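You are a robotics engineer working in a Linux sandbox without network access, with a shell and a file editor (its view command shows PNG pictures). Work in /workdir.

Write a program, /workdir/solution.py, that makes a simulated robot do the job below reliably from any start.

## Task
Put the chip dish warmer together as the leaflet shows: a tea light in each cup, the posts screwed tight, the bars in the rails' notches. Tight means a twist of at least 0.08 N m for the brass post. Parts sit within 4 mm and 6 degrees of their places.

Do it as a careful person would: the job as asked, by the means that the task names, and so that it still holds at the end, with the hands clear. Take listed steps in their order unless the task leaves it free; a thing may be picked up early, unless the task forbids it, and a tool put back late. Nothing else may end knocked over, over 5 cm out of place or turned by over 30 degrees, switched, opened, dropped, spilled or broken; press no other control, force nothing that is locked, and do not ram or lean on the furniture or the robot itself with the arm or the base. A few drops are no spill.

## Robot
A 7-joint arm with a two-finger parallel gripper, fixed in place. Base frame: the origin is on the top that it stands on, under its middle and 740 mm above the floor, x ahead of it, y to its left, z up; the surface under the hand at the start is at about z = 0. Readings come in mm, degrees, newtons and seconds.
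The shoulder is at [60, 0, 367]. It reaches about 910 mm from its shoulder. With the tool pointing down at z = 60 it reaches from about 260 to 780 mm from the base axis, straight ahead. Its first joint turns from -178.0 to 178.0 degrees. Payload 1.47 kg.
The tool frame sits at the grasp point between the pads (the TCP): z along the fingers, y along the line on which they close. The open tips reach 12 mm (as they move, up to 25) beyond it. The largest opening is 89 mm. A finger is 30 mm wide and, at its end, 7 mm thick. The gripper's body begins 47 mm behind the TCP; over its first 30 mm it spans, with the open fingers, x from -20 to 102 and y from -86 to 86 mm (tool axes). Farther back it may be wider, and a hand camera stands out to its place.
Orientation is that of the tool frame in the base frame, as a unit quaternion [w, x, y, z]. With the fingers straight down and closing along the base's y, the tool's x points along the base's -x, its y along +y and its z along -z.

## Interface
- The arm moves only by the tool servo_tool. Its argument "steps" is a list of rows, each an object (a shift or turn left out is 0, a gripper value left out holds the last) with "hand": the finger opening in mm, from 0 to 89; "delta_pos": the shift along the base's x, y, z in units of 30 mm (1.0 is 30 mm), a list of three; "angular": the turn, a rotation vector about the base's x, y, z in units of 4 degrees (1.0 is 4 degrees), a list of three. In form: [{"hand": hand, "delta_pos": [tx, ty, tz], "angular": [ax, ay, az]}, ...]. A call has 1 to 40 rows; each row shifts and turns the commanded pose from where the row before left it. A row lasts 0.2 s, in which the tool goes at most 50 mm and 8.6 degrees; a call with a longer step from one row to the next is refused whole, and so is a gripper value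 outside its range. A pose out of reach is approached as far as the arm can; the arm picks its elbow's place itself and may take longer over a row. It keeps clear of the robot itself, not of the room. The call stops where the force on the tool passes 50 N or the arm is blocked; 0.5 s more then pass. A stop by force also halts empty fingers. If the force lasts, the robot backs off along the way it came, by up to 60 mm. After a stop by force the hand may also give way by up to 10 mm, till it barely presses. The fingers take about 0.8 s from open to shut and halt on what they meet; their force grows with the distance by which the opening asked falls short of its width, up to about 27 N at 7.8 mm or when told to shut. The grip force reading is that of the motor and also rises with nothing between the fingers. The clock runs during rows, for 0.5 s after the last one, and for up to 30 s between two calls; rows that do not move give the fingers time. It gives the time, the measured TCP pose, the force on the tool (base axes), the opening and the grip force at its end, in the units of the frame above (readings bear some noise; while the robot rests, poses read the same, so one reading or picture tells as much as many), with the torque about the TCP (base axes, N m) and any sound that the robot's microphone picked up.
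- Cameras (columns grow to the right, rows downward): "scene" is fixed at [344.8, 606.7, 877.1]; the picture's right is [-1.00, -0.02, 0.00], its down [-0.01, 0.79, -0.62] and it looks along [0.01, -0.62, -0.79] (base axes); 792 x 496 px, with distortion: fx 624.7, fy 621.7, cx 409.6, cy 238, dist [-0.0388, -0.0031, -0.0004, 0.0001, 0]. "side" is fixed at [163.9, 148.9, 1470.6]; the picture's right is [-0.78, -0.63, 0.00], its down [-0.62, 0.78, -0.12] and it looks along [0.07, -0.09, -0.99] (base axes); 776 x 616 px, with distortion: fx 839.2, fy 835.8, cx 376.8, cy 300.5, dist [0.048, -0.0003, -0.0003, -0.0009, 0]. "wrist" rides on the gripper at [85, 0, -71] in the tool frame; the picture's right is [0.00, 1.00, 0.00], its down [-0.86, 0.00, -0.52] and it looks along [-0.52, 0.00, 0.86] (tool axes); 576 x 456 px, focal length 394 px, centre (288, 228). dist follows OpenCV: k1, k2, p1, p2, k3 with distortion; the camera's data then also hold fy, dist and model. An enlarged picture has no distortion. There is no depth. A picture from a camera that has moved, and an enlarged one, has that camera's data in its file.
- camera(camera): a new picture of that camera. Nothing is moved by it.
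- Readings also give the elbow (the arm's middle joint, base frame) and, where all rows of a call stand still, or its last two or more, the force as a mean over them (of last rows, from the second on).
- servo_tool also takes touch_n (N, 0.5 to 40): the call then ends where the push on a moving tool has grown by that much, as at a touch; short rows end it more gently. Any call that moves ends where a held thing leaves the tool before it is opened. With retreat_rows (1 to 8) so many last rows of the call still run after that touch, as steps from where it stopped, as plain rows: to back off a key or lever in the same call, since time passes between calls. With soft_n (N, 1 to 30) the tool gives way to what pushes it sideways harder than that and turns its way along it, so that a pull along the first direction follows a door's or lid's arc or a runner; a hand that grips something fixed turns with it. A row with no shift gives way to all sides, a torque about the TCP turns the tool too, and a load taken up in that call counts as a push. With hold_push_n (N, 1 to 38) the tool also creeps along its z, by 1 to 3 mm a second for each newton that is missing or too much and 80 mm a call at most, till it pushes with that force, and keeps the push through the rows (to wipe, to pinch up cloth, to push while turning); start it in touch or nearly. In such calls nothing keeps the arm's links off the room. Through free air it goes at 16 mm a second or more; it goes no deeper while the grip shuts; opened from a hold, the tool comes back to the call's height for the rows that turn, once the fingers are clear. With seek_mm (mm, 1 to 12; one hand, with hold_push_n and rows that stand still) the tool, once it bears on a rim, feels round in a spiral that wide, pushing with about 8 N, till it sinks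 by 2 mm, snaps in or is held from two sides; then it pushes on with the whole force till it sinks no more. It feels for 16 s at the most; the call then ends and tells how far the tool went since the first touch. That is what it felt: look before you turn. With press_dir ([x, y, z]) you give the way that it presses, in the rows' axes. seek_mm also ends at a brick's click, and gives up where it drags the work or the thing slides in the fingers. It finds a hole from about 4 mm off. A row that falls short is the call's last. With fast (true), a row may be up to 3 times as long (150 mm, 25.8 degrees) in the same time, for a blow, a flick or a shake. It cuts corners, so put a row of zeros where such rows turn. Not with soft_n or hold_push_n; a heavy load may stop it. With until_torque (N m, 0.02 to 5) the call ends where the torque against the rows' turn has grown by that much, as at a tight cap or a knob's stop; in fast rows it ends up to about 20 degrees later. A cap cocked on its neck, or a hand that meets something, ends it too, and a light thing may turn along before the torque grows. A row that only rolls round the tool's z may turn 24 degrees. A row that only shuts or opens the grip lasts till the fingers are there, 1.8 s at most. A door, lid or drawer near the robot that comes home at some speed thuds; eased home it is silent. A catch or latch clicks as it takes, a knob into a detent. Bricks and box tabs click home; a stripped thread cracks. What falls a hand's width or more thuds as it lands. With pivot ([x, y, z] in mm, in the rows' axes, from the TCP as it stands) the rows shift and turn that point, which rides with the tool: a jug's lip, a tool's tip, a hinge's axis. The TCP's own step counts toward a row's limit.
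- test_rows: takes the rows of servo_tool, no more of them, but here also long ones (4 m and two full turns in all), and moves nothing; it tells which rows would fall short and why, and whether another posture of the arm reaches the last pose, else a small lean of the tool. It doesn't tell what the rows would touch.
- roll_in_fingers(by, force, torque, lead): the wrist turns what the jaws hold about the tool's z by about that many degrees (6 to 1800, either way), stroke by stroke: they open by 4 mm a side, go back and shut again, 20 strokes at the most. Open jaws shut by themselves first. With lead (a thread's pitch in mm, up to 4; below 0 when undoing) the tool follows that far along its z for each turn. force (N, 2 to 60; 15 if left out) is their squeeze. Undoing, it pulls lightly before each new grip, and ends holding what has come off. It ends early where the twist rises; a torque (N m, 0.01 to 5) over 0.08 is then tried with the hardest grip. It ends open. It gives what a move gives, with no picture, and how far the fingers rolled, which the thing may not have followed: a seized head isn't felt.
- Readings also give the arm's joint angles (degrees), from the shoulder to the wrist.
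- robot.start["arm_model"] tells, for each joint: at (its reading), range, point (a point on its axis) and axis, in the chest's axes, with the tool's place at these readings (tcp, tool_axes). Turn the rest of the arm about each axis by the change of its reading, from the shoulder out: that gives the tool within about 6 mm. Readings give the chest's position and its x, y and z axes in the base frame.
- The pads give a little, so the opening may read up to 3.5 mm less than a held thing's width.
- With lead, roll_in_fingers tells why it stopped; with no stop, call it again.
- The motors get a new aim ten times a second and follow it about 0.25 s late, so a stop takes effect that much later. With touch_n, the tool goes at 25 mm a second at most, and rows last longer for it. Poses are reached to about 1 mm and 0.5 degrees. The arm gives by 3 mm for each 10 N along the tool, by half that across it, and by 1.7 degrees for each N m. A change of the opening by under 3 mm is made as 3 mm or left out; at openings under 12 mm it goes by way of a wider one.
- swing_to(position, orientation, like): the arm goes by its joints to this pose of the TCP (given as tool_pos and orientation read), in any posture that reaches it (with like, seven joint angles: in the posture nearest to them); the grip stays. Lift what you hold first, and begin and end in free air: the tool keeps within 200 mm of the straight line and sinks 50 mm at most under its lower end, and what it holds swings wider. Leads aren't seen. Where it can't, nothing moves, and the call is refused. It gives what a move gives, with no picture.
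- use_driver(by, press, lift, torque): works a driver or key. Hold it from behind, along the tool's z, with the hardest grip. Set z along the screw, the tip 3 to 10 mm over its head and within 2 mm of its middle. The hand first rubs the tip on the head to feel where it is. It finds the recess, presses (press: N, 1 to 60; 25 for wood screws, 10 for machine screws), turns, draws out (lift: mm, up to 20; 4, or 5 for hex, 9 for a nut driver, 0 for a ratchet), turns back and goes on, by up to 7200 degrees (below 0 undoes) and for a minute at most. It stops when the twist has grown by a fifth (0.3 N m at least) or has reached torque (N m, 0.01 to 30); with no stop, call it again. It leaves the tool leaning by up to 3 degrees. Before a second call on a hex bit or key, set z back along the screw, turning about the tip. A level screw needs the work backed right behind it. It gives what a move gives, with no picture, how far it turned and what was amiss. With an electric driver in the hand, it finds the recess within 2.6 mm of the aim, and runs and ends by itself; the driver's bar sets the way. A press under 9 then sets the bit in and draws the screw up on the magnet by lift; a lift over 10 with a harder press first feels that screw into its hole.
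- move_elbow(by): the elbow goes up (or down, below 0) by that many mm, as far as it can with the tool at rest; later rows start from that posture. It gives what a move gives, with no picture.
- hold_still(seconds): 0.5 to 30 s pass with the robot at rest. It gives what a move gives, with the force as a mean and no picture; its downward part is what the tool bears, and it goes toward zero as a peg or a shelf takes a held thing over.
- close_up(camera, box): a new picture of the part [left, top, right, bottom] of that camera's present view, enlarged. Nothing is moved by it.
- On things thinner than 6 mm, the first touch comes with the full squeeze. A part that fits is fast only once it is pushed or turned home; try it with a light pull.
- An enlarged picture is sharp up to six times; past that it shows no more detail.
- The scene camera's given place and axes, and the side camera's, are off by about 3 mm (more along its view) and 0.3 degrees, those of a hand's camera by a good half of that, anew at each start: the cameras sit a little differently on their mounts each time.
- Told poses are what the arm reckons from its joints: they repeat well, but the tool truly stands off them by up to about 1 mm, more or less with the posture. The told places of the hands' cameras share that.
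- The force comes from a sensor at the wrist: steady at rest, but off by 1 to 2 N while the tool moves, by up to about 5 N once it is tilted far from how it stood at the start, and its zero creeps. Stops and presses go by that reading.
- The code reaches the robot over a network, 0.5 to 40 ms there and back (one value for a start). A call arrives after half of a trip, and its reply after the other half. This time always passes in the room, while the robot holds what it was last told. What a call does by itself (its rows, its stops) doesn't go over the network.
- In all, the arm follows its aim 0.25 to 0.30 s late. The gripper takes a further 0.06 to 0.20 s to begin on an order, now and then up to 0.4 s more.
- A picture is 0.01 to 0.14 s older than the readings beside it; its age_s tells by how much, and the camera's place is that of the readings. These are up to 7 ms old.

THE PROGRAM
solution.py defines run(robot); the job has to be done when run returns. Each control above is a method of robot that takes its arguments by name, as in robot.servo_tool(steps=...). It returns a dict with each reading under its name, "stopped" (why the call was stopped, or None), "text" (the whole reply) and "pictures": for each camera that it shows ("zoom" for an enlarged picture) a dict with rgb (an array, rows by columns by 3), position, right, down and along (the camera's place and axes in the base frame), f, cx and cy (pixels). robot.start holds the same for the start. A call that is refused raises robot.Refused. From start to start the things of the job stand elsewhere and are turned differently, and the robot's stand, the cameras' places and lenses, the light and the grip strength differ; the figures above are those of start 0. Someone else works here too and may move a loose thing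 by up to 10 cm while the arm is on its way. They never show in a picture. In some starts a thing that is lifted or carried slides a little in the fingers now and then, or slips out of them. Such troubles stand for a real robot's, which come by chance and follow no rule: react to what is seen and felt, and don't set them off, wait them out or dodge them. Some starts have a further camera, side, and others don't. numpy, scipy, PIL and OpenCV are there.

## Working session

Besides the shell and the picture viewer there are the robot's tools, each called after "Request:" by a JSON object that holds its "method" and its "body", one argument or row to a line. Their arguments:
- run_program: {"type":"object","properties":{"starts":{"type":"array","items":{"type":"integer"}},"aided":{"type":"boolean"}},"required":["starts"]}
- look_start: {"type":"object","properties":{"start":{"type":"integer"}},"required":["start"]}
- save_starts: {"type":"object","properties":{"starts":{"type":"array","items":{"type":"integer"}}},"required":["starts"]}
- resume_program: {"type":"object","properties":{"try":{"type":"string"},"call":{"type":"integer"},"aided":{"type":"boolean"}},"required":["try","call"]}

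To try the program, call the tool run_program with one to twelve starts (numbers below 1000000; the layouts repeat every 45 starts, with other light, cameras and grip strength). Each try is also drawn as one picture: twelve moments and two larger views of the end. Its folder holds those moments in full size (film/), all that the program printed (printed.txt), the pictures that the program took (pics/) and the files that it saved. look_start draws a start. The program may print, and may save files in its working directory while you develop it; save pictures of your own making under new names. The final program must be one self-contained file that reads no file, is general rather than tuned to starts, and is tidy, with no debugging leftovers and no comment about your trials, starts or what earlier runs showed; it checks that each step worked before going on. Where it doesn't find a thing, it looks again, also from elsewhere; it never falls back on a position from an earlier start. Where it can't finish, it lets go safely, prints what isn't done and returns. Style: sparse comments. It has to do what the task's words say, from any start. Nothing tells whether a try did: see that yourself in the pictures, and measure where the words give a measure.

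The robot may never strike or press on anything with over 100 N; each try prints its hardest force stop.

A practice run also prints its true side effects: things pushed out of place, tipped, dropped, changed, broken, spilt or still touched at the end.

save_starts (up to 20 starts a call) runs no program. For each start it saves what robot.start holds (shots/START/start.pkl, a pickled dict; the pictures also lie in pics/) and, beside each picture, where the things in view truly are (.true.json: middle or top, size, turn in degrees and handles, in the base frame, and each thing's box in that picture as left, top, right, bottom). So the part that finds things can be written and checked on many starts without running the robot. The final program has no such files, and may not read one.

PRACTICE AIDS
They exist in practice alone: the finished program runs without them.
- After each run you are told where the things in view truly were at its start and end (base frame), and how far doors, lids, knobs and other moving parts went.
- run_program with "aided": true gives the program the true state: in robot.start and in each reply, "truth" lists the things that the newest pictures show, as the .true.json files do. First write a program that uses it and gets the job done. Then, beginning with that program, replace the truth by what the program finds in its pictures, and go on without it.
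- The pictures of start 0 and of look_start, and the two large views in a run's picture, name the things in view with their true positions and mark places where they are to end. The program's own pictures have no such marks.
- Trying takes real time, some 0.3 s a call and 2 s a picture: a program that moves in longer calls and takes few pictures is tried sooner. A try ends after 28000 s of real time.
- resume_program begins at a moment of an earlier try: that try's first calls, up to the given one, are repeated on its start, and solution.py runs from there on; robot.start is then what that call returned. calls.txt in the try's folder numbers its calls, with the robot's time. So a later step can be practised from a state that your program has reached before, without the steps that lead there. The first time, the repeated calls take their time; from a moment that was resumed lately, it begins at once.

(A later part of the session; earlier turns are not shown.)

```bash
cd /workdir && cat src/h_plan.py src/i_handle.py
```

```text
# ---------------------------------------------------------------- planning

NOTHING = (math.inf, None, None)
BACK_OFF = 45.0
LEANS = {lean: abs(lean) / 12 for lean in range(-30, 31, 10)}
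SLANTS = {-40: 1.5, -35: 0.3, -30: 0.3, 45: 1.0, 50: 0.3, 55: 0.0, 60: 0.5}
GRIP_DEPTH = {CUP: 9.5, LIGHT: 9.0, POST: 25.0, RAIL: 12.0, BAR: 12.0}


def upright(pose):
    return pose.R[2, 2] > 0.75


def to_be_screwed(thing):
    return thing.shape is POST and upright(thing.pose)


def backed(tool, by=BACK_OFF):
    return tool.shifted(-by * tool.R[:, 2])


@functools.lru_cache(None)
def grip_pose(width, depth, lean):
    """The tool in a frame on top of what it grips (x ahead, z up), with the pads so deep and centred."""
    R = facing(0, lean)
    x, z = np.meshgrid(np.arange(-15.0, 16), tip_depth(width) - np.arange(35.0))
    pad = np.stack([x, 0 * x, z], -1).reshape(-1, 3) @ R.T
    bottom = pad[:, 2].min()
    return Pose((-pad[pad[:, 2] < bottom + depth, 0].mean(), 0, -depth - bottom), R)


def top_side(shape, pose):
    """The direction that will point up when the thing rests level, as it lies now."""
    _, y, z = pose.R.T
    if upright(pose):
        return z
    return y * np.sign(y[2]) if shape in (BAR, RAIL) else unit(Z - z * z[2])


def holds(shape, pose, righting):
    """Where the thing can be pinched: the direction along the pads, the part between them, and offsets along them."""
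    x, _, z = pose.R.T
    body = pose(shape.solids[0].corners)
    if shape in (BAR, RAIL):
        offsets = (0, -12, 12, -24, 24, -45, 45, -58, 58) if shape is BAR else (0, -10, 10)
        return [(ahead, body, offsets) for ahead in (x, -x)]
    if upright(pose):
        return [(unit(np.cross(turn(Z, yaw) @ Y, z)), body, [0]) for yaw in range(0, 360, 15)]
    ways = [(ahead, body, (0, -7, 7, -14, 14) if shape is POST else [0]) for ahead in (z, -z)]
    if not righting:
        ways += [(unit(np.cross(ahead, Z)), pose(shape.corners), (-3, 3, -8, 8)) for ahead in (z, -z)]
    return ways


def grasps(shape, pose, righting=False):
    """Ways to take the thing from above: cost, tool pose and width. A quarter turn needs a slanted grasp."""
    up, depth, leans = top_side(shape, pose), GRIP_DEPTH[shape], LEANS
    if upright(pose):
        leans = {0: 0} if shape is POST else LEANS
    elif shape in (BAR, RAIL):
        depth -= 1
    else:
        depth, leans = shape.solids[0].radius + 8, SLANTS if righting else LEANS
    for ahead, part, offsets in holds(shape, pose, righting):
        R = np.column_stack([ahead, np.cross(up, ahead), up])
        low, high = (part @ R).min(0), (part @ R).max(0)
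        frame, width = Pose(R @ (*(low + high)[:2] / 2, high[2]), R), round(high[1] - low[1])
        for lean, offset in itertools.product(leans, offsets):
            tool = frame.shifted(offset * ahead) * grip_pose(width, depth, lean)
            if leans is not SLANTS or tool.R[:, 2] @ pose.R[:, 2] < 0:
                cost = abs(offset) / 12 + leans[lean] + 7 * (width > 60)
                yield cost + strain(tool) + strain(backed(tool)) / 2, tool, width


def opening_for(room, tool, width, thing, pose):
    """The widest opening with which the hand can come to the thing at this pose, and what that costs."""
    skin, needed = hand_skin(width)
    if (tool(skin)[:, 2] - needed).min() > room.support(pose.p) and room.clearance([tool], width, [thing]) > 0:
        way = [backed(tool, by) for by in (0, 15, 30, BACK_OFF)]
        for cost, spare in ((0, 22), (1, 15), (3, 9)):
            skin, needed = hand_skin(round(width + spare))
            if (room.clearance(way, width + spare, [thing]) > 0
                    and (thing.shape.distance(pose.local(tool(skin))) > needed).all()):
                return cost + 2 * (room.clearance([tool.shifted(6 * Z)], width + spare, [thing]) < 4), width + spare
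    return math.inf, None


def best_release(room, thing, held, width, places, now):
    """The easiest of the (cost, pose) places for a thing so held: cost, place and opening."""
    options = []
    for cost, place in places:
        tool = place * held.inv()
        options.append((cost + strain(tool) + abs(twist_of(tool) - twist_of(now)) / 200, place, tool))
    best = NOTHING
    for cost, place, tool in sorted(options, key=first)[:100]:
        if cost >= best[0]:
            break
        extra, opening = opening_for(room, tool, width, thing, place)
        best = min(best, (cost + extra + strain(backed(tool)) / 2, place, opening), key=first)
    return best


def best_grasp(room, thing, places, now=None):
    """The easiest grasp that also serves for one of the places: cost, tool pose, and details
    (the width held, the opening before that, and the tool's pose at that place)."""
    options = []
    righting = not upright(thing.pose) and any(upright(place) for _, place in places)
    for cost, tool, width in grasps(thing.shape, thing.pose, righting):
        cost += sum(3 * tool.near(failed, 30, 25) for failed in room.failed_grasps)
        options.append((cost + (0 if now is None or backed(tool).near(now, 10, 9) else 3), tool, width))
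    best, least = NOTHING, min(map(first, places), default=math.inf)
    for cost, tool, width in sorted(options, key=first):
        if cost + least >= best[0] - 0.5:
            break
        extra, opening = opening_for(room, tool, width, thing, thing.pose)
        if cost + extra < best[0]:
            held = tool.inv() * thing.pose
            later, place, _ = best_release(room, thing, held, width, places, tool)
            if place:
                best = min(best, (cost + extra + later, tool, (width, opening, place * held.inv())), key=first)
    return best


def turned_places(shape, pose, step=15):
    """The pose and those that look the same."""
    return [(0, pose * flat(0, 0, 0, yaw)) for yaw in range(0, 360, 180 if shape in (BAR, RAIL) else step)]


def free_places(room, thing, attitude=np.eye(3), away_from=None):
    """Roomy places on the board within easy reach, each with its cost."""
    shape, spots = thing.shape, []
    height = -(shape.corners @ attitude[2]).min()
    yaws = range(0, 180, 30) if shape in (BAR, RAIL) else [0]
    for u, v, yaw in itertools.product(range(-360, 361, 30), range(-130, 101, 25), yaws):
        pose = room.board * flat(u, v, height, yaw) * Pose(R=attitude)
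        cost = np.linalg.norm(pose.p - thing.pose.p) / 150 + abs(across(pose.p - SHOULDER) - 390) / 70
        if (BOARD.distance(room.board.local(pose(shape.corners * 1.15)) * [1, 1, 0] - Z) < 0).all():
            spots.append((cost, pose))
    places = []
    for cost, pose in sorted(spots, key=first):
        points = pose(shape.skin[::3])
        spare = room.distance(points, [thing], ground=False).min()
        if away_from:
            spare = min(spare, PLATE.distance(away_from.local(points)).min())
        if spare > 16:
            places += [(cost + (40 - spare) / 6, Pose(pose.p, p.R @ attitude))
                       for _, p in turned_places(shape, Pose(pose.p, pose.R @ attitude.T), 30)]
            if len(places) >= 200:
                break
    return places


def seat_places(thing, seat):
    """The poses in which the thing can go to this seat. A bar taken on its side goes into the notches aslant
    and settles when it is let go."""
    places = turned_places(thing.shape, seat)
    if upright(thing.pose):
        return places
    side = math.copysign(1, thing.pose.R[2, 1])
    return [(0, pose * Pose((0, -2.1 * side, 2.5), turn(X, 20 * side))) for _, pose in places]


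def resting_places(room, thing, away_from=None):
    """Places for the thing as it lies. One on its side is laid so that it can be righted next."""
    shape = thing.shape

    def later(pose):
        if upright(pose):
            return 0
        if shape in (BAR, RAIL):
            return 8 * abs(pose.R[:, 0] @ unit((pose.p - SHOULDER) * [1, 1, 0]))
        cost, tool, width = min(grasps(shape, pose, righting=True), key=first)
        return cost + opening_for(room, tool, width, thing, pose)[0] if cost < 3 else 12

    attitude = turn_between(top_side(shape, thing.pose) @ thing.pose.R, Z)
    return [(cost + later(pose), pose) for cost, pose in free_places(room, thing, attitude, away_from)]


def plate_shift(room):
    """A pose near the plate's first one in which the hand can turn over each stud, and the things in its way."""
    def awkwardness(pose):
        cost = 0.0
        for stud in pose([(x, y, 60) for x, y in STUDS]):
            cost += (max(0, 235 - across(stud - SHOULDER)) / 10) ** 2
            cost += (max(0, 58 - STAND.distance(stud)) / 5) ** 2
        return cost + np.linalg.norm(pose.p - room.plate.pose.p) / 40

    def in_the_way(pose):
        return [t for t in room.things if any(PLATE.distance(p.local(t.pose(t.shape.skin))).min() < 8
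                                              for p in in_steps(room.plate.pose, [pose], 15))]

    home = room.board.shifted((PLATE_TOP - BOARD_TOP) * Z)
    options = [home.shifted(turn(Z, way) @ X * by).turned(Z, yaw)
               for way, by, yaw in itertools.product(range(0, 360, 10), (20, 30, 40), range(-20, 21, 5))]
    best = (awkwardness(room.plate.pose) - 3, None, [])
    for cost, pose in sorted(((awkwardness(p) + abs(wrap(heading(p.R[:, 0]) - heading(home.R[:, 0]))) / 20, p)
                              for p in options), key=first):
        if cost >= best[0]:
            break
        blocking = in_the_way(pose)
        best = min(best, (cost + sum(2 if t.shape.radius < 50 else 5 for t in blocking), pose, blocking), key=first)
    return best[1:]


# ---------------------------------------------------------------- handling things

SURVEY = [(255, 135), (275, -70), (0, -10), (-280, -60), (-280, 90)]
OUTSKIRTS = [(400, 0), (330, 270), (120, 260), (100, -130), (-120, -130), (-450, 0), (-420, 180)]
OVERHEAD = 45.0

Load = collections.namedtuple("Load", "thing held width")


class Handler:
    """Looks for things, picks them up and sets them down."""

    def __init__(self, robot):
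        self.robot, self.arm = robot, Arm(robot)
        self.room = self.load = self.grasp = None

    def route(self, goal, width):
        """The lowest path to the goal on which the hand and its load stay clear."""
        arm, room = self.arm, self.room
        skip = [self.load.thing] if self.load else []
        lowest_part = self.load.held(self.load.thing.shape.skin) if self.load else fingers(round(width)).corners

        def spare(tools):
            return min(room.clearance(tools, width, skip),
                       room.distance(np.vstack([t(lowest_part) for t in tools]), skip).min())

        wanted = min(11, spare([arm.aim]) - 2, spare([goal]) - 2)
        nearest = min(215, across(wrist_of(arm.aim)) - 3, across(wrist_of(goal)) - 3)
        lowest = min(arm.aim.p[2], goal.p[2])
        if across(goal.p - arm.aim.p) > 30:
            lowest += max(0, OVERHEAD - min(t.at_height(lowest)(lowest_part)[:, 2].min() for t in (arm.aim, goal)))
        best = (min(wanted, 2) - 1, None)
        for rise, bulge in sorted(itertools.product((0, 25, 50, 80, 120, 170, 240), (0, 30, 70, 130)), key=sum):
            for path in arcs(arm.aim, goal, lowest + rise, bulge):
                tools = in_steps(arm.aim, path, 25) or [goal]
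                if best[0] < wanted and min(across(wrist_of(t)) for t in tools) >= nearest:
                    best = max(best, (spare(tools) - (rise + bulge) / 100, path), key=first)
        return best[1]

    def regroup(self, goal, onward, rolling, unease):
        """Rises and swings to a posture high over the goal, if one promises less unease than this; True if it did."""
        arm, linkage, way = self.arm, self.arm.linkage, heading(goal.p - SHOULDER)
        hub = Pose(SHOULDER + turn(Z, way) @ (340, 0, -50), facing(way))
        postures = linkage.postures(hub)
        costs = linkage.forecast(postures, hub, arcs(hub, goal, goal.p[2] + 40)[0] + onward, rolling)
        costs += np.abs(postures - arm.joints).max(1) / 150
        better = [postures[k] for k in np.argsort(costs)[:6] if costs[k] < unease - 1]
        if not better:
            return False
        outward = (arm.aim.p - SHOULDER) * [1, 1, 0]
        high = arm.aim.shifted(-max(0, across(outward) - 480) * unit(outward)).at_height(max(arm.aim.p[2], 280))
        arm.follow(self.route(high, arm.width) or [high], rest=1)
        return arm.tool.p[2] > 200 and any(arm.swing(hub, posture) for posture in better)

    def travel(self, goal, hand=None, onward=(), rolling=False):
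        """Goes to the goal, in a posture that also serves for the poses that are to follow."""
        arm, onward = self.arm, list(onward)
        width, bearable = max(hand or 0, arm.width), 5 if self.load else 2.5

        def outlook(path):
            return arm.linkage.forecast(arm.joints[None], arm.aim, path + onward, rolling)[0]

        path = self.route(goal, width)
        unease = outlook(path) if path else math.inf
        for _ in range(2):
            if unease > bearable:
                self.regroup(goal, onward, rolling, unease)
                path = self.route(goal, width)
            stopped = arm.follow(path, hand=hand, rest=2) if path else "the way is blocked"
            if stopped and "blocked" not in stopped and "out of reach" not in stopped:
                break
            unease = math.inf if stopped else outlook([])
            if unease < 2 * bearable:
                break
        if stopped:
            raise Setback(stopped)
        arm.settle()

    def look(self):
        return self.arm.view(*self.arm.picture())

    def picture_of(self, point, distance=340.0, twist=0.0):
        """A picture of the point from as straight above as the arm can take it."""
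        options = []
        for lean, side in itertools.product(range(25, -31, -5), (0, -30, 30, -60, 60, -90, 90)):
            R = facing(heading(point - SHOULDER) + twist + side, lean)
            tool = Pose(point - R @ self.arm.mount((0, 0, distance)), R)
            options.append((strain(tool) + abs(lean - 20) / 20 + abs(side) / 60, tool))
        for cost, tool in sorted(options, key=first):
            if cost < math.inf and self.room.clearance([tool], 89) > 15:
                self.travel(tool, hand=89)
                return self.arm.picture()
        raise Setback("no place to look from")

    def fit_plate(self, view, afresh=False):
        """The plate's pose: near the known one, or wherever the view shows it."""
        room, starts = self.room, [self.room.plate.pose]
        if afresh:
            starts += find_plate(view, room.plate.pose)
            starts = [fit(PLATE, start, [view], (8, 8, 0.3, 0.05, 0.05, 3))[1] for start in starts]
        view = view.without(room.placed([room.plate]))
        score, pose = best_fit(PLATE_FACE, starts, [view], (2, 2, 0.2, 0.03, 0.03, 0.7), reach=1.6)
        if score < (0.23 if afresh else 0.15) or filled(PLATE_FACE, pose, [view])[0] < 0.75:
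            raise Setback("the plate is not where it was")
        return pose

    def take_stock(self, views):
        """Adds the missing parts that the views show."""
        room = self.room
        for shape, count in COUNTS.items():
            missing = count - sum(t.shape is shape for t in room.things)
            if missing:
                known = room.placed([] if shape is BAR else [room.plate])
                room.things += detect(shape, [view.without(known) for view in views], room, missing)

    def search(self, near, shape=None):
        """Looks round, beginning at this point, till no part is missing or one of this shape is at hand."""
        room = self.room
        spots = [sorted((room.board((u, v, 0)) for u, v in group), key=lambda p: np.linalg.norm(p - near))
                 for group in (SURVEY, OUTSKIRTS)]
        for point in [near] + spots[0] + spots[1]:
            if len(room.things) == sum(COUNTS.values()) or room.loose(shape):
                return
            with contextlib.suppress(Setback):
                self.take_stock([self.arm.view(*self.picture_of(point))])

    def refit(self, thing):
        """Measures the thing anew from close by; forgets it if it has gone."""
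        room, shape, view = self.room, thing.shape, self.look()
        starts = resting_poses(shape, spot_of(shape, thing.pose), view, room) + [(thing.pose, TILTED)]
        axis = thing.pose.R[:, 2]
        if abs(axis @ unit(thing.pose.p - view.camera.p)) > 0.7:  # seen end on, a post's ends look alike
            starts = [(pose, slack) for pose, slack in starts if pose.R[:, 2] @ axis > -0.5]
        score, pose = fit_resting(shape, starts, [view], room)
        if not plausible(shape, score, pose, [view]):
            room.things.remove(thing)
            raise Setback(f"the {shape.name} is not where it was")
        thing.pose = pose

    def straddle(self, thing, places):
        """Brings the fingers round the thing so that it can go to one of the places; False if that can't be."""
        arm, now = self.arm, None
        for _ in range(4):
            _, tool, details = best_grasp(self.room, thing, places, now)
            if tool is None:
                return False
            width, opening, release = details
            if now and backed(tool).near(now, 10, 9):
                break
            self.grasp, onward = tool, [tool] + arcs(tool, release, release.p[2] + 45)[0]
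            self.travel(backed(tool), opening, onward, rolling=to_be_screwed(thing))
            self.refit(thing)
            now = arm.aim
        else:
            raise Setback(f"the {thing.shape.name} can't be made out")
        arm.move([backed(tool, 34), tool], step=5, hand=opening, touch_n=6)
        arm.align(tool, 0.4 if to_be_screwed(thing) else 1.3)
        held = arm.tool.inv() * thing.pose
        held.p[1] = (tool.inv() * thing.pose).p[1]
        self.load = Load(thing, held, width)
        return True

    def pick(self, thing, places):
        if not self.straddle(thing, places):
            return False
        arm, low, unloaded = self.arm, self.arm.aim, self.arm.force[2]
        arm.move([low.shifted(20 * Z)], step=10, hand=0, wait=2)
        if not self.holding():
            raise Setback(f"the grip missed the {thing.shape.name}")
        if unloaded - arm.force[2] > 9:
            arm.follow([low], step=4)
            self.let_go(self.load.width + 12)
            raise Setback(f"the {thing.shape.name} is stuck")
        self.grasp = None
        return True

    def holding(self):
        return abs(self.arm.width - self.load.width) < 3.6

    def carry(self, places, height):
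        """Takes the load to so high over the best of the places; returns that place and the opening for it."""
        thing, held, width = self.load
        _, place, opening = best_release(self.room, thing, held.shifted(1.5 * Z), width, places, self.arm.aim)
        if place is None:
            raise Setback(f"no way to set the {thing.shape.name} down")
        tool = place * held.inv()
        self.travel(tool.shifted(height * Z), onward=[tool], rolling=to_be_screwed(thing))
        return place, min(opening, width + 15)

    def refit_load(self, view):
        """Measures how the load sits between the fingers."""
        (thing, held, width), tool = self.load, self.arm.tool
        if not self.holding():
            raise Setback(f"the {thing.shape.name} has slipped out")
        view = view.without([(t.shape, t.pose) for t in self.room.things if t.shape is thing.shape and t is not thing])
        fits = []
        for share, slack in ((1.0, (2, 0.7, 0.7, 0.3, 0.7, 0.3)), (0.88, (6, 0.7, 5, 1.5, 8, 1.5))):
            score, pose = fit(thing.shape, tool * held, [view], slack, tool.R, reach=slack[0])
            fits.append((share * score, pose))
        score, pose = max(fits, key=first)
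        if score > 0.15:
            self.load = Load(thing, tool.inv() * pose, width)
        thing.pose = tool * self.load.held

    def lower(self, place, height, tolerance=0.4):
        """Lowers the load onto its place, feeling its way for the last `height`; returns how far it stays above."""
        arm, tool = self.arm, place * self.load.held.inv()
        arm.move([tool.shifted((height + 3) * Z)], step=5, touch_n=8)
        arm.align(tool, tolerance)
        stopped = arm.follow([arm.aim.shifted(-(height + 5.5) * Z)], step=1.8, touch_n=4)
        if not self.holding():
            raise Setback(stopped or "the load has slipped out")
        return arm.tool.p[2] - tool.p[2]

    def let_go(self, opening):
        arm, load = self.arm, self.load
        load.thing.pose, self.load = arm.tool * load.held, None
        arm.follow([backed(arm.aim)], step=15, hand=opening, wait=2, rest=1)

    def set_down(self, places):
        place, opening = self.carry(places, 25)
        self.refit_load(self.look())
        self.lower(place, 3, tolerance=2)
        self.let_go(opening)

    def relocate(self, thing, places):
        if self.pick(thing, places):
            self.set_down(places)
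            return True
        return False
```

```bash
cd /workdir && cat src/j_job.py; echo ------; cat dev_hook.py; echo -----; cat mock.py; echo ----; cat off.py res.py dev_c.py
```

```text
# ---------------------------------------------------------------- the job

SEATS = ([(CUP, flat(x, 0, 7)) for x in RINGS] + [(LIGHT, flat(x, 0, 13.5)) for x in RINGS]
         + [(POST, flat(x, y, 32.5)) for x, y in STUDS] + [(RAIL, flat(0, y, 58)) for y in (-STUD_Y, STUD_Y)]
         + [(BAR, flat(x, 0, 65.7, 90)) for x in sorted(NOTCHES, key=abs)])
# How far over its seat each part is let go or begins to thread, and how far it is lowered into it before that.
SHORT = {CUP: 0.0, LIGHT: 2.5, POST: 3.8, RAIL: 0.0, BAR: 0.0}
ENTRY = {CUP: 3.0, LIGHT: 7.5, POST: 8.2, RAIL: 15.0, BAR: 8.0}
STROKE, TIGHT = 240.0, 0.16
TOO_HARD = 22


class Job(Handler):
    def assemble(self):
        self.persist(self.survey)
        self.persist(self.slide_plate)
        for _ in range(3):
            for shape, seat in self.open_seats():
                self.persist(self.install, shape, seat)
            self.persist(self.inspect)
            if not self.open_seats():
                return

    def open_seats(self):
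        things = self.room.things if self.room else []
        return [(shape, seat) for shape, seat in SEATS if not any(t.seat is seat for t in things)]

    def persist(self, step, *arguments):
        for _ in range(7):
            try:
                return step(*arguments)
            except Setback as setback:
                print(f"Trying again: {setback}.")
                if self.grasp:
                    self.room.failed_grasps.append(self.grasp)
                    self.grasp = None
                with contextlib.suppress(Setback):
                    self.recover()
        raise Setback("too many setbacks")

    def free_hand(self):
        """Sets down what the hand holds and draws it back."""
        arm, room = self.arm, self.room
        if self.load and self.holding():
            thing = self.load.thing
            with contextlib.suppress(Setback):
                arm.move([arm.aim.shifted(20 * Z)], step=10)
                thing.pose = arm.tool * self.load.held
                self.set_down(resting_places(room, thing))
        if self.load and self.holding():
            arm.follow([arm.aim.at_height(TABLE_TOP)], step=4, touch_n=5)
        if self.load:
            room.things.remove(self.load.thing)
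            opening, self.load = max(self.load.width, arm.width) + 9, None
            arm.follow([], hand=min(opening, 89))
        if arm.tool.p[2] < 130:
            arm.move([backed(arm.aim, 30)], step=15)

    def recover(self):
        """Frees the hand and looks anew at everything near it."""
        if self.room is None:
            return
        room, spot = self.room, self.arm.tool.p * [1, 1, 0] + BOARD_TOP * Z
        self.free_hand()
        view = self.arm.view(*self.picture_of(spot, 300))
        self.measure_plate()
        room.things = [t for t in room.things if t.seat or not view.sees(t.pose(t.shape.skin)).all()]
        self.take_stock([view])

    def survey(self):
        """Finds the plate, roughly with the scene camera, and then everything with the wrist camera."""
        arm, self.room = self.arm, None
        picture = self.robot.camera(camera="scene")["pictures"]["scene"]
        plates = find_plate(View(picture, camera_of(picture)))
        try:
            if not plates:
                raise Setback("the plate doesn't show")
            self.room = Room(plates[0])
            pictures = [self.picture_of(self.room.board((u, v, 0))) for u, v in SURVEY]
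            arm.calibrate(pictures)
            views = [arm.view(*picture) for picture in pictures]
            self.room = Room(self.fit_plate(views[SURVEY.index((0, -10))], afresh=True))
        except Setback:
            self.room = None
            aside = Pose(R=turn(Z, -35 if arm.aim.p[1] > 0 else 35)) * arm.aim
            arm.move([arm.aim.at_height(350), aside.at_height(350)])
            raise
        self.take_stock(views)
        self.search(self.room.board((*OUTSKIRTS[0], 0)))

    def measure_plate(self):
        view = self.arm.view(*self.picture_of(self.room.plate.pose.p, 280))
        self.room.move_plate(self.fit_plate(view, afresh=True))
        return view

    def slide_plate(self):
        """Drags the plate clear of the robot's stand, by one of its far studs and then the other."""
        room = self.room
        goal, blocking = plate_shift(room)
        if goal is None:
            return
        for thing in blocking:
            if not self.relocate(thing, resting_places(room, thing, away_from=goal)):
                raise Setback(f"the {thing.shape.name} is in the plate's way")
        for _ in range(6):
            left, stud = max((across(goal(stud) - room.plate.pose(stud)), stud)
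                             for stud in ((-STUD_X, -STUD_Y, 0), (STUD_X, -STUD_Y, 0)))
            if left < 5:
                return
            self.drag(stud, goal(stud))
            self.measure_plate()
        raise Setback("the plate doesn't follow")

    def drag(self, stud, target):
        """Pinches the stud, with the fingers closing along its way, and takes it to the target."""
        arm, room, width = self.arm, self.room, 2 * STUD.solids[0].radius
        way, height = heading(target - room.plate.pose(stud)), (tip_depth(width) + 2) * Z
        tool = min((Pose(room.plate.pose(stud) + height, facing(way + side)) for side in (90, -90)), key=strain)
        self.travel(backed(tool), width + 22, onward=[tool, tool.shifted(target - room.plate.pose(stud))])
        room.move_plate(self.fit_plate(self.look()))
        tool = Pose(room.plate.pose(stud) + height, tool.R)
        arm.move([backed(tool, 18), tool], step=5, touch_n=6)
        arm.move([], hand=0)
        if abs(arm.width - width) < 3.6:
            end = Pose((*target[:2], tool.p[2]), tool.R)
            with contextlib.suppress(Setback):
                arm.move([end], step=4, rest=2)
                arm.align(end, 1.5)
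        arm.move([backed(arm.aim)], step=15, hand=width + 22, wait=2)

    def install(self, shape, seat):
        """Fetches the handiest part of this shape, standing it up or moving it into the open first if need be."""
        room = self.room
        self.search(room.plate.pose.p, shape)
        if not room.loose(shape):
            return self.check_seat(shape, seat)
        self.tighten_posts_on_studs()
        if (shape, seat) not in self.open_seats():
            return
        strays = [t for t in room.things if not t.seat and room.support(t.pose.p) > BOARD_TOP + 5]
        for thing in strays:
            if thing.shape is not shape:
                self.relocate(thing, resting_places(room, thing))

        def next_step(thing):
            if upright(thing.pose) or shape is BAR:
                places = seat_places(thing, room.plate.pose * seat.shifted(SHORT[shape] * Z))
            else:
                places = free_places(room, thing)
            return best_grasp(room, thing, places)[0], thing, places

        things = [t for t in strays if t.shape is shape] or room.loose(shape)
        for _ in range(7):
            for group in ([t for t in things if upright(t.pose)], things):
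                cost, thing, places = min(map(next_step, group), key=first, default=NOTHING)
                if cost <= TOO_HARD:
                    break
            if cost > TOO_HARD:
                _, thing, places = min(((best_grasp(room, t, places)[0], t, places) for t in things
                                        for places in [resting_places(room, t)]), key=first)
                self.relocate(thing, places)
            elif upright(thing.pose) or shape is BAR:
                if self.pick(thing, places):
                    return self.insert(seat, places)
            elif self.relocate(thing, places):
                thing.pose = flat(*thing.pose.p[:2], BOARD_TOP - shape.bounds.low[2], heading(thing.pose.R[:, 0]))
            things = [thing]
        raise Setback(f"the {shape.name} can't be brought to its place")

    def check_seat(self, shape, seat):
        """Looks whether a part that is nowhere else to be seen is at its seat after all."""
        view = self.measure_plate()
        thing = Thing(shape, self.room.plate.pose * seat)
        self.room.things.append(thing)
        if self.seated(thing, view) and shape is not POST:
            thing.seat = seat
        else:
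            raise Setback(f"no {shape.name} is to be seen")

    def tighten_posts_on_studs(self):
        """A post that already stands on a stud may be fast to it, so it isn't lifted."""
        for thing, (shape, seat) in itertools.product(self.room.loose(POST), self.open_seats()):
            home = self.room.plate.pose * seat
            if shape is POST and upright(thing.pose) and across(thing.pose.p - home.p) < 12:
                thing.pose = home
                if not self.straddle(thing, turned_places(POST, home)):
                    raise Setback("no way to take the post on its stud")
                self.finish(seat, self.load.width + 15)

    def aim_at(self, shape, place):
        """Measures the load and what it goes onto; returns the corrected place."""
        room, view = self.room, self.look()
        seat = room.plate.pose.inv() * place
        self.refit_load(view)
        room.move_plate(self.fit_plate(view))
        place = room.plate.pose * seat
        if shape is POST:
            guides = [(STUD, room.plate.pose * flat(*seat.p[:2], 0))]
        else:
            under = {LIGHT: CUP, BAR: RAIL}.get(shape)
            guides = [(under, t.pose) for t in room.things
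                      if t.shape is under and t.seat and across(t.pose.p - place.p) < under.radius]
        view, shifts = view.without([(shape, self.load.thing.pose)]), []
        for guide, expected in guides:
            score, pose = fit(guide, expected, [view], (1.5, 1.5, 0.2, 0.05, 0.05, 0.2), reach=1.6)
            shifts += [pose.p - expected.p] * (score > 0.25)
        return place.shifted(np.mean(shifts or [0 * Z], axis=0) * [1, 1, 0])

    def insert(self, seat, places):
        thing, arm, room = self.load.thing, self.arm, self.room
        shape = thing.shape
        for _ in range(3):
            place, opening = self.carry(places, ENTRY[shape] + 27)
            place = self.aim_at(shape, place)
            places, home = [(0, place)], (place * self.load.held.inv()).p[2] + max(ENTRY[shape] / 2, 2.2)
            self.lower(place, ENTRY[shape])
            if arm.tool.p[2] > home:
                arm.call("servo_tool", steps=[{}] * 3, hold_push_n=6, seek_mm=3, press_dir=[0, 0, -1])
            if arm.tool.p[2] < home:
                break
            arm.move([arm.aim.shifted(15 * Z)], step=10)
        else:
            raise Setback(f"the {shape.name} won't go in")
        self.finish(seat, opening)

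    def finish(self, seat, opening):
        """Leaves the load at its seat, screwed tight if it is a post."""
        thing = self.load.thing
        tight = thing.shape is not POST or self.screw()
        self.let_go(opening)
        if not tight:
            raise Setback("the post won't tighten")
        thing.seat, thing.pose = seat, self.room.plate.pose * seat
        if not self.seated(thing, self.look()):
            raise Setback(f"the {thing.shape.name} doesn't sit right")

    def screw(self):
        """Turns the post down in strokes and then in small steps, reading the twist at rest. Ends open."""
        arm, start, tight = self.arm, self.arm.joints[6], False
        pressing = arm.tool.p - 0.5 * Z
        go_back = functools.partial(arm.roll, at=pressing + 1.5 * Z, per_row=23, hand=self.load.width + 8, wait=2)
        for _ in range(9):
            if go_back(-STROKE / 2 - arm.joints[6]):
                return False
            idle = arm.torque[2]
            stopped = arm.roll(STROKE, pressing, 12, hand=0, wait=1, until_torque=0.08)
            for _ in range(8 if stopped and "torque" in stopped else 0):
                stopped = arm.roll(6, arm.aim.p, 2, rest=2)
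                tight = arm.torque[2] - idle > TIGHT
                if tight or stopped:
                    break
            if tight or stopped or not self.holding():
                break
        go_back(start - arm.joints[6])
        return tight

    def seated(self, thing, view):
        """Whether an installed part shows at its seat; if not, it counts as loose again."""
        room, shape = self.room, thing.shape
        view = view.without([(t.shape, t.pose) for t in room.things if t.pose.p[2] > thing.pose.p[2] + 3])
        tight = fit(shape, thing.pose, [view], (1.5, 1.5, 0.7, 0.5, 0.5, 0.5), reach=2)
        loose = fit(shape, thing.pose, [view], (6, 6, 6, 8, 8, 8), reach=6)
        score, pose = loose if 0.85 * loose[0] > tight[0] else tight
        there = score > 0.18 and coloured(shape, score, filled(shape, pose, [view])[0])
        if there and pose.near(thing.pose, 4, 5):
            return True
        thing.seat, thing.pose = None, pose
        if not there:
            room.things.remove(thing)
        return False

    def inspect(self):
        view = self.measure_plate()
        for thing in [t for t in self.room.things if t.seat and t.shape is BAR]:
            self.seated(thing, view)

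    def withdraw(self):
        arm = self.arm
        with contextlib.suppress(Setback, self.robot.Refused):
            if self.room:
                self.free_hand()
            arm.move([arm.aim.at_height(max(arm.aim.p[2], 220))])


def run(robot):
    job = Job(robot)
    try:
        job.assemble()
    except (Setback, robot.Refused) as trouble:
        print(f"Stopping: {trouble}.")
    job.withdraw()
    missing = collections.Counter(shape.name for shape, _ in job.open_seats())
    print("Not installed: " + ", ".join(f"{n} x {name}" for name, n in missing.items()) if missing else "All assembled.")
------

# ---- development hooks
import pickle, time as _time, traceback
NAME={'candle cup':CUP,'tea light':LIGHT,'brass post':POST,'notched rail':RAIL,'grid bar':BAR}
BYNAME={s.name:s for s in COUNTS}
class Spy:
    def __init__(s,r): s.r=r; s.start=r.start; s.Refused=r.Refused; s.n=globals().get('CALL0',0); s.truth=r.start.get('truth'); s.t=r.start.get('time',0)
    def __getattr__(s,k):
        f=getattr(s.r,k)
        def g(**kw):
            w0=_time.time(); t0=s.t
            try: r=f(**kw)
            except s.Refused as e: print(f'  #{s.n} REFUSED',k,str(e)[:250]); raise
            if any('out of reach' in q for q in r): print(f'  #{s.n+1} REACH',np.round(r['joint angles']),r['elbow'],[l for l in r['text'].split(chr(10)) if 'out of reach' in l][0][:250])
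            s.n+=1; s.t=r.get('time',s.t); c=COST.setdefault(k,[0,0,0]); c[0]+=1; c[1]+=s.t-t0; c[2]+=_time.time()-w0
            if k=='roll_in_fingers': print(f'  #{s.n} roll',r.get('fingers rolled'),r.get('strokes'),r['tool_pos'],r['wrist_torque'],np.round(r['joint angles']))
            if 'sound' in str(r.get('text')) or 'hear' in str(r.get('text')): print(f'  #{s.n} SOUND',[l for l in r['text'].split(chr(10)) if 'sound' in l or 'hear' in l])
            if r.get('truth'): s.truth=r['truth']
            if r.get('stopped') and "row's line" not in r['stopped'] and 'torque grew' not in r['stopped']: print(f'  #{s.n} {k} stopped:',r['stopped'][:110],r.get('wrist_force'))
            return r
        return g
COST={}; SPY=None; SHOTS=[]
def err(shape,pose):
    T=[t for t in (SPY.truth or []) if NAME.get(t['name']) is shape]
    if not T: return ''
    t=min(T,key=lambda t:np.linalg.norm(t['centre']-pose.p))
    return f"e{(pose.p-t['centre']).round(1)} tilt {angle_between(pose.R[:,2],Z):.0f}/{t['tilt']}"
def overlay(view,items,label):
    im=np.ascontiguousarray((255*(view.rgb/255.)**.7).astype(np.uint8))
    for sh,pose in items:
        for u,v in view.project(outline(sh,pose,view)[0]): cv2.circle(im,(int(u+.5),int(v+.5)),0,(0,255,255),-1)
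    cv2.putText(im,f'{SPY.n} {label}',(4,16),0,.55,(255,0,255),2)
    cv2.imwrite(f'o{SPY.n:04d}_{len(SHOTS)}.jpg',im[:,:,::-1],[1,93]); SHOTS.append(1)
def snapshot(job,label):
    r=job.room; P=lambda p: None if p is None else (p.p.tolist(),p.R.tolist())
    st=dict(call=SPY.n,plate=P(r.plate.pose),board=P(r.board),mount=P(job.arm.mount),aim=P(job.arm.aim),
        things=[(t.shape.name,P(t.pose),P(t.seat)) for t in r.things],load=job.load and (r.things.index(job.load[0]),P(job.load[1]),job.load[2]))
    pickle.dump(st,open(f'state{SPY.n}.pkl','wb')); print(f'-- #{SPY.n} t={SPY.t:.0f} {label}')
def restore(robot,st):
    P=lambda p: None if p is None else Pose(*p)
    if 'arm_model' not in robot.start: robot.start=dict(robot.start,arm_model={'range':[[-175,175],[-116,118],[-175,175],[-3,181],[-175,175],[-95,178],[-175,175]]})
    if 'wrist' not in (robot.start.get('pictures') or {}):
        robot.start=dict(robot.start); robot.start['pictures']={'wrist':dict(position=[0,0,0],right=X,down=Y,along=Z)}
    job=Job(robot); job.room=r=Room(P(st['plate'])); r.board=P(st['board']); job.arm.mount=P(st['mount']); job.arm.aim=P(st['aim'])
    for n,p,s in st['things']:
        t=Thing(BYNAME[n],P(p)); t.seat=s and min((q for sh,q in SEATS if sh is t.shape),key=lambda q:np.linalg.norm(q.p-s[0])); r.things.append(t)
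    if st['load']: job.load=Load(r.things[st['load'][0]],P(st['load'][1]),(*st['load'],22)[2])
    return job
def after(cls,name,post):
    f=getattr(cls,name)
    def g(self,*a,**k):
        r=f(self,*a,**k); post(self,r,*a); return r
    setattr(cls,name,g)
LAST={}; INDEX=[]
def _index(s,r):
    INDEX.append(dict(call=SPY.n,tool=(r[1].p,r[1].R),width=r[2],mount=(s.mount.p,s.mount.R),truth=SPY.truth,pic={k:(cv2.imencode('.png',v)[1] if k=='rgb' else v) for k,v in r[0].items()}))
    pickle.dump(INDEX[-1],open(f'view{SPY.n:04d}.pkl','wb'))
after(Arm,'picture',_index)
after(Handler,'look',lambda s,r: LAST.update(view=r))
def sf(sh,p,v): return f's{fit(sh,p,[v],(.05,)*6,reach=.6)[0]:.2f} f{filled(sh,p,[v])[0]:.2f}'
def _refit(s,r,t): print(f'  #{SPY.n} refit',t.shape.name,err(t.shape,t.pose),sf(t.shape,t.pose,LAST['view'])); overlay(LAST['view'],[(t.shape,t.pose)],'refit')
after(Handler,'refit',_refit)
_rl=Handler.refit_load
def _refit_load(s,view):
    h0=s.load[1]; _rl(s,view); t,h,_=s.load
    print(f'  #{SPY.n} load',t.shape.name,'shift',(h.p-h0.p).round(1),turn_vector(h.R@h0.R.T).round(1),err(t.shape,s.arm.tool*h),'w',s.arm.width,sf(t.shape,s.arm.tool*h,view))
    overlay(view,[(t.shape,s.arm.tool*h),(PLATE_FACE,s.room.plate.pose)],'load')
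Handler.refit_load=_refit_load
def _fp(s,r,view,*a):
    print(f'  #{SPY.n} plate',s.room.plate.pose.local(r.p).round(1),round(heading(r.R[:,0])-heading(s.room.plate.pose.R[:,0]),2),sf(PLATE_FACE,r,view.without(s.room.placed([s.room.plate]))))
    if not s.load: overlay(view,[(PLATE_FACE,r)],'plate')
after(Handler,'fit_plate',_fp)
after(Handler,'lower',lambda s,r,*a: print(f'  #{SPY.n} above {r:.1f} F',s.arm.force,'J',np.round(s.arm.reply['joint angles'])))
after(Handler,'unwind',lambda s,r,*a: print(f'  #{SPY.n} UNWIND',np.round(s.arm.reply['joint angles'])))
after(Handler,'pick',lambda s,r,t,*a: print(f'  #{SPY.n} {"picked" if r else "NO WAY"} {t.shape.name} at {t.pose.p.round()} lean {math.degrees(math.asin(s.arm.tool.R[2,0])):.0f} twist {twist_of(s.arm.tool):.0f} w {s.arm.width} Fz {s.arm.force[2]}'))
after(Handler,'set_down',lambda s,r,*a: snapshot(s,'set down'))
for _n in ('survey','slide_plate','insert','recover'): after(Job,_n,lambda s,r,*a,_n=_n: s.room and snapshot(s,_n))
after(Handler,'take_stock',lambda s,r,vs: (print('  stock',[(t.shape.name[:3],*t.pose.p.round().astype(int).tolist()) for t in s.room.things if not t.seat] if len(vs)==1 else len(s.room.things)),[overlay(v,s.room.placed(),'stock') for v in vs]))
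_de=Arm.drop_elbow
def _drop(s):
    j,e=np.round(s.joints),s.reply['elbow'][2]; _de(s)
    if e>LOW_ELBOW+30: print(f'  #{SPY.n} elbow {e:.0f}->{s.reply["elbow"][2]:.0f}',j,np.round(s.joints))
Arm.drop_elbow=_drop
_st=Arm.settle
def _settle(s):
    if not s.tool.near(s.aim,2,1.2): print(f'  #{SPY.n} RESYNC',(s.tool.p-s.aim.p).round(1),turn_vector(s.tool.R@s.aim.R.T).round(1),np.round(s.joints))
    _st(s)
Arm.settle=_settle
after(Job,'drag',lambda s,r,*a: print(f'  #{SPY.n} dragged',a))
ROLLS=[]
after(Arm,'roll',lambda s,r,by,*a: ROLLS.append(f"{by:.0f}:{s.torque[2]:.2f}"+(f"!J{s.joints[6]:.0f}" if r else '')))
after(Job,'screw',lambda s,r: (print(f"  #{SPY.n} screwed",r,' '.join(ROLLS),np.round(s.arm.joints)),ROLLS.clear()))
_sd=Job.seated
def _seated(s,t,v):
    p=t.pose; r=_sd(s,t,v); sc,q=fit(t.shape,p,[v],(3,3,3,4,4,4),reach=3)
    print(f'  #{SPY.n} seated',t.shape.name,r,f'{sc:.2f}',p.local(q.p).round(1),turn_vector(p.R.T@q.R).round(1),err(t.shape,p)); overlay(v,[(t.shape,t.pose)],'seated'); return r
Job.seated=_seated
_run=run
def report(): print({k:np.round(v).tolist() for k,v in COST.items()},'cpu',round(_time.process_time()))
def run(robot): _run(spy(robot)); report()
def spy(robot):
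    global SPY; SPY=Spy(robot); np.set_printoptions(suppress=True,linewidth=200); return SPY
-----
import sys,time
from tools import *
G={}; exec(source(),G); globals().update(G)
import t11
np.set_printoptions(suppress=True,linewidth=200)
LOG=[]; U=[]
class MArm(Arm):
    def __init__(s):
        Arm.__init__(s,type('R',(),dict(start=load(0),Refused=KeyError))); s.rows_n=0
    def follow(s,path,step=49.,hand=None,wait=0,rest=0,**o):
        s.rows_n+=len(in_steps(s.aim,path,step))+wait+rest+2.5
        q=s.joints[None]; L=s.linkage
        for p in in_steps(s.aim,path,25,4.3):
            q=L.toward(q,p); m=np.minimum(q-L.low,L.high-q)[0]
            if np.delete(m,3).min()<3: LOG.append(f' LIMIT{q[0].round()}'); break
        s.joints=q[0]
        if path: s.aim=s.tool=path[-1]
        if hand is not None: s.width=s.job.load.width if hand==0 else hand
    def call(s,c,**k):
        if c=='swing_to': w,x,y,z=k['orientation']; s.aim=s.tool=Pose(k['position'],Rotation.from_quat([x,y,z,w]).as_matrix()); LOG.append('LOADSWING' if s.job.load else 'UNWIND'); LOG.append(f"[{np.abs(k['like']-s.joints).max():.0f}]"); s.joints=np.array(k['like']); return True
    def picture(s): return None
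    def settle(s): U.append(s.linkage.unease(s.joints[None])[0])
class MJob(Job):
    def __init__(s,room): s.arm=MArm(); s.arm.job=s; s.room=room; s.load=s.grasp=None; s.robot=s.arm.robot
    def survey(s): s.picture_of(s.room.board((-280,90,0)))
    def look(s): pass
    def refit(s,t): pass
    def refit_load(s,v): s.load.thing.pose=s.arm.tool*s.load.held
    def aim_at(s,sh,p): return p
    def seated(s,t,v): return True
    def screw(s): LOG.append(f"E{s.arm.linkage.place(s.arm.joints[None])[1][0,3,2]:.0f}"); return True
    def inspect(s): s.picture_of(s.room.plate.pose.p,280)
    def recover(s): raise KeyError('recover')
    def lower(s,place,h,tolerance=0): s.arm.follow([place*s.load.held.inv()]); s.arm.settle(); return 0
    def let_go(s,o): LOG.append(f'>l{math.degrees(math.asin(s.arm.tool.R[2,0])):.0f},t{twist_of(s.arm.tool):.0f},o{o-s.load.width}'); Job.let_go(s,o)
    def pick(s,t,*a):
        r=Job.pick(s,t,*a); LOG.append(f' {t.shape.name[:3]}'+(f'(l{math.degrees(math.asin(s.arm.tool.R[2,0])):.0f},t{twist_of(s.arm.tool):.0f})' if r else 'NOWAY')); return r
    def slide_plate(s):
        room=s.room; goal,bl=plate_shift(room)
        if goal is None: return
        for t in bl: assert s.relocate(t,resting_places(room,t,away_from=goal))
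        for stud in ((-STUD_X,-STUD_Y,0),(STUD_X,-STUD_Y,0)):
            way=heading(goal(stud)-room.plate.pose(stud))
            tool=min((Pose(room.plate.pose(stud)+26.7*Z,facing(way+side)) for side in (90,-90)),key=strain)
            s.travel(backed(tool),28,[tool]); LOG.append(f' drag({across(goal(stud)-room.plate.pose(stud)):.0f},t{twist_of(tool):.0f},c{room.clearance([tool,Pose((*goal(stud)[:2],tool.p[2]),tool.R)],28,[room.plate]):.0f})')
        room.move_plate(goal); LOG.append(' SLIDE')
def room_of(s):
    room=Room(t11.plate_of(s)); room.plate.pose=Pose(room.plate.pose.p,room.plate.pose.R); room.board=Pose(room.board.p,room.board.R)
    for t in t11.room_of(s).things: room.things.append(Thing({x.name:x for x in COUNTS}[t.shape.name],Pose(t.pose.p,t.pose.R)))
    p=load(s)['pictures']['scene']; v=View(p,camera_of(p))
    for t in room.loose(POST):
        if upright(t.pose): continue
        def sc(q):
            a=fit(POST,q,[v],(1.5,1.5,.5,.5,.5,1),reach=2); return a[0]*filled(POST,a[1],[v])[0]
        t.pose=max((t.pose,t.pose.turned(Z,180)),key=sc)
    return room
if __name__=='__main__':
  for s in map(int,sys.argv[1:]):
    LOG.clear(); U.clear(); t=time.time(); job=MJob(room_of(s)); job.search=lambda *a: None
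    try: job.assemble(); res='ok'
    except (KeyError,Setback) as e: res='FAIL '+str(e)
    print(s,res,len(job.room.things),f'{time.time()-t:.0f}s rows {job.arm.rows_n*.2:.0f}s picks {sum(x[0]==" " for x in LOG)} unwinds {LOG.count("UNWIND")}+{LOG.count("LOADSWING")} limits {sum("LIMIT" in x for x in LOG)} U {np.sort(U)[-3:].round(1)}',''.join(LOG) if len(sys.argv)<6 or res!='ok' else '',flush=True)
----
from tools import *
G={}; exec(source()+open('dev_hook.py').read(),G); globals().update(G)
import time,glob
np.set_printoptions(suppress=True,linewidth=200)
def job_at(run,call):
    st=pickle.load(open(f'runs/{run}/state{call}.pkl','rb'))
    class R: start=load(0)
    return restore(R,st)
def view_at(run,call,mount=None):
    d=pickle.load(open(f'runs/{run}/view{call:04d}.pkl','rb')); p=dict(d['pic']); p['rgb']=cv2.imdecode(p['rgb'],1); tool=Pose(*d['tool'])
    return View(p,tool*(mount or Pose(*d['mount']))).without([(fingers(round(d['width'])),tool),(STAND,Pose())]),tool,d
import sys,glob,re
for pat in sys.argv[1:]:
  for d in sorted(glob.glob(f'runs/{pat}*')):
    print('==',d)
    for l in open(d+'/printed.txt'):
        l=l.rstrip()
        m=re.search(r'e\[\s*(\S+)\s+(\S+)\s+(\S+?)\s*\]',l)
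        big=m and max(abs(float(x)) for x in m.groups())>2.2
        a=re.search(r'above (\S+)',l)
        sh=re.search(r'shift \[\s*(\S+)\s+(\S+)\s+(\S+?)\s*\]',l)
        pl=re.search(r'plate \[\s*(\S+)\s+(\S+)',l)
        sc=re.search(r' s(0\.\d+)|True (0\.\d+)',l)
        if (big or any(k in l for k in ('Trying','Stopping','stopped','UNWIND','False','NO WAY','SOUND','ssembled','nstalled','cpu','Error','line ','stock','screwed','survey','slide','RESYNC','REFUSED','REACH','dragged')) or a and abs(float(a[1]))>2 
            or sh and max(abs(float(x)) for x in sh.groups())>2.5 or pl and max(abs(float(x)) for x in pl.groups())>2.5 or sc and float(sc[1] or sc[2])<0.24): print(l[:230])
def run(robot):
    if robot.start["time"]<1: return _run(spy(robot)),report()
    job=restore(spy(robot),STATE)
    job.survey=job.slide_plate=lambda: None
    if 'SETUP' in globals(): SETUP(job)
    try: job.assemble()
    except Setback as e: print('STOP',e)
    job.withdraw(); print([s.name for s,_ in job.open_seats()]); report()
```

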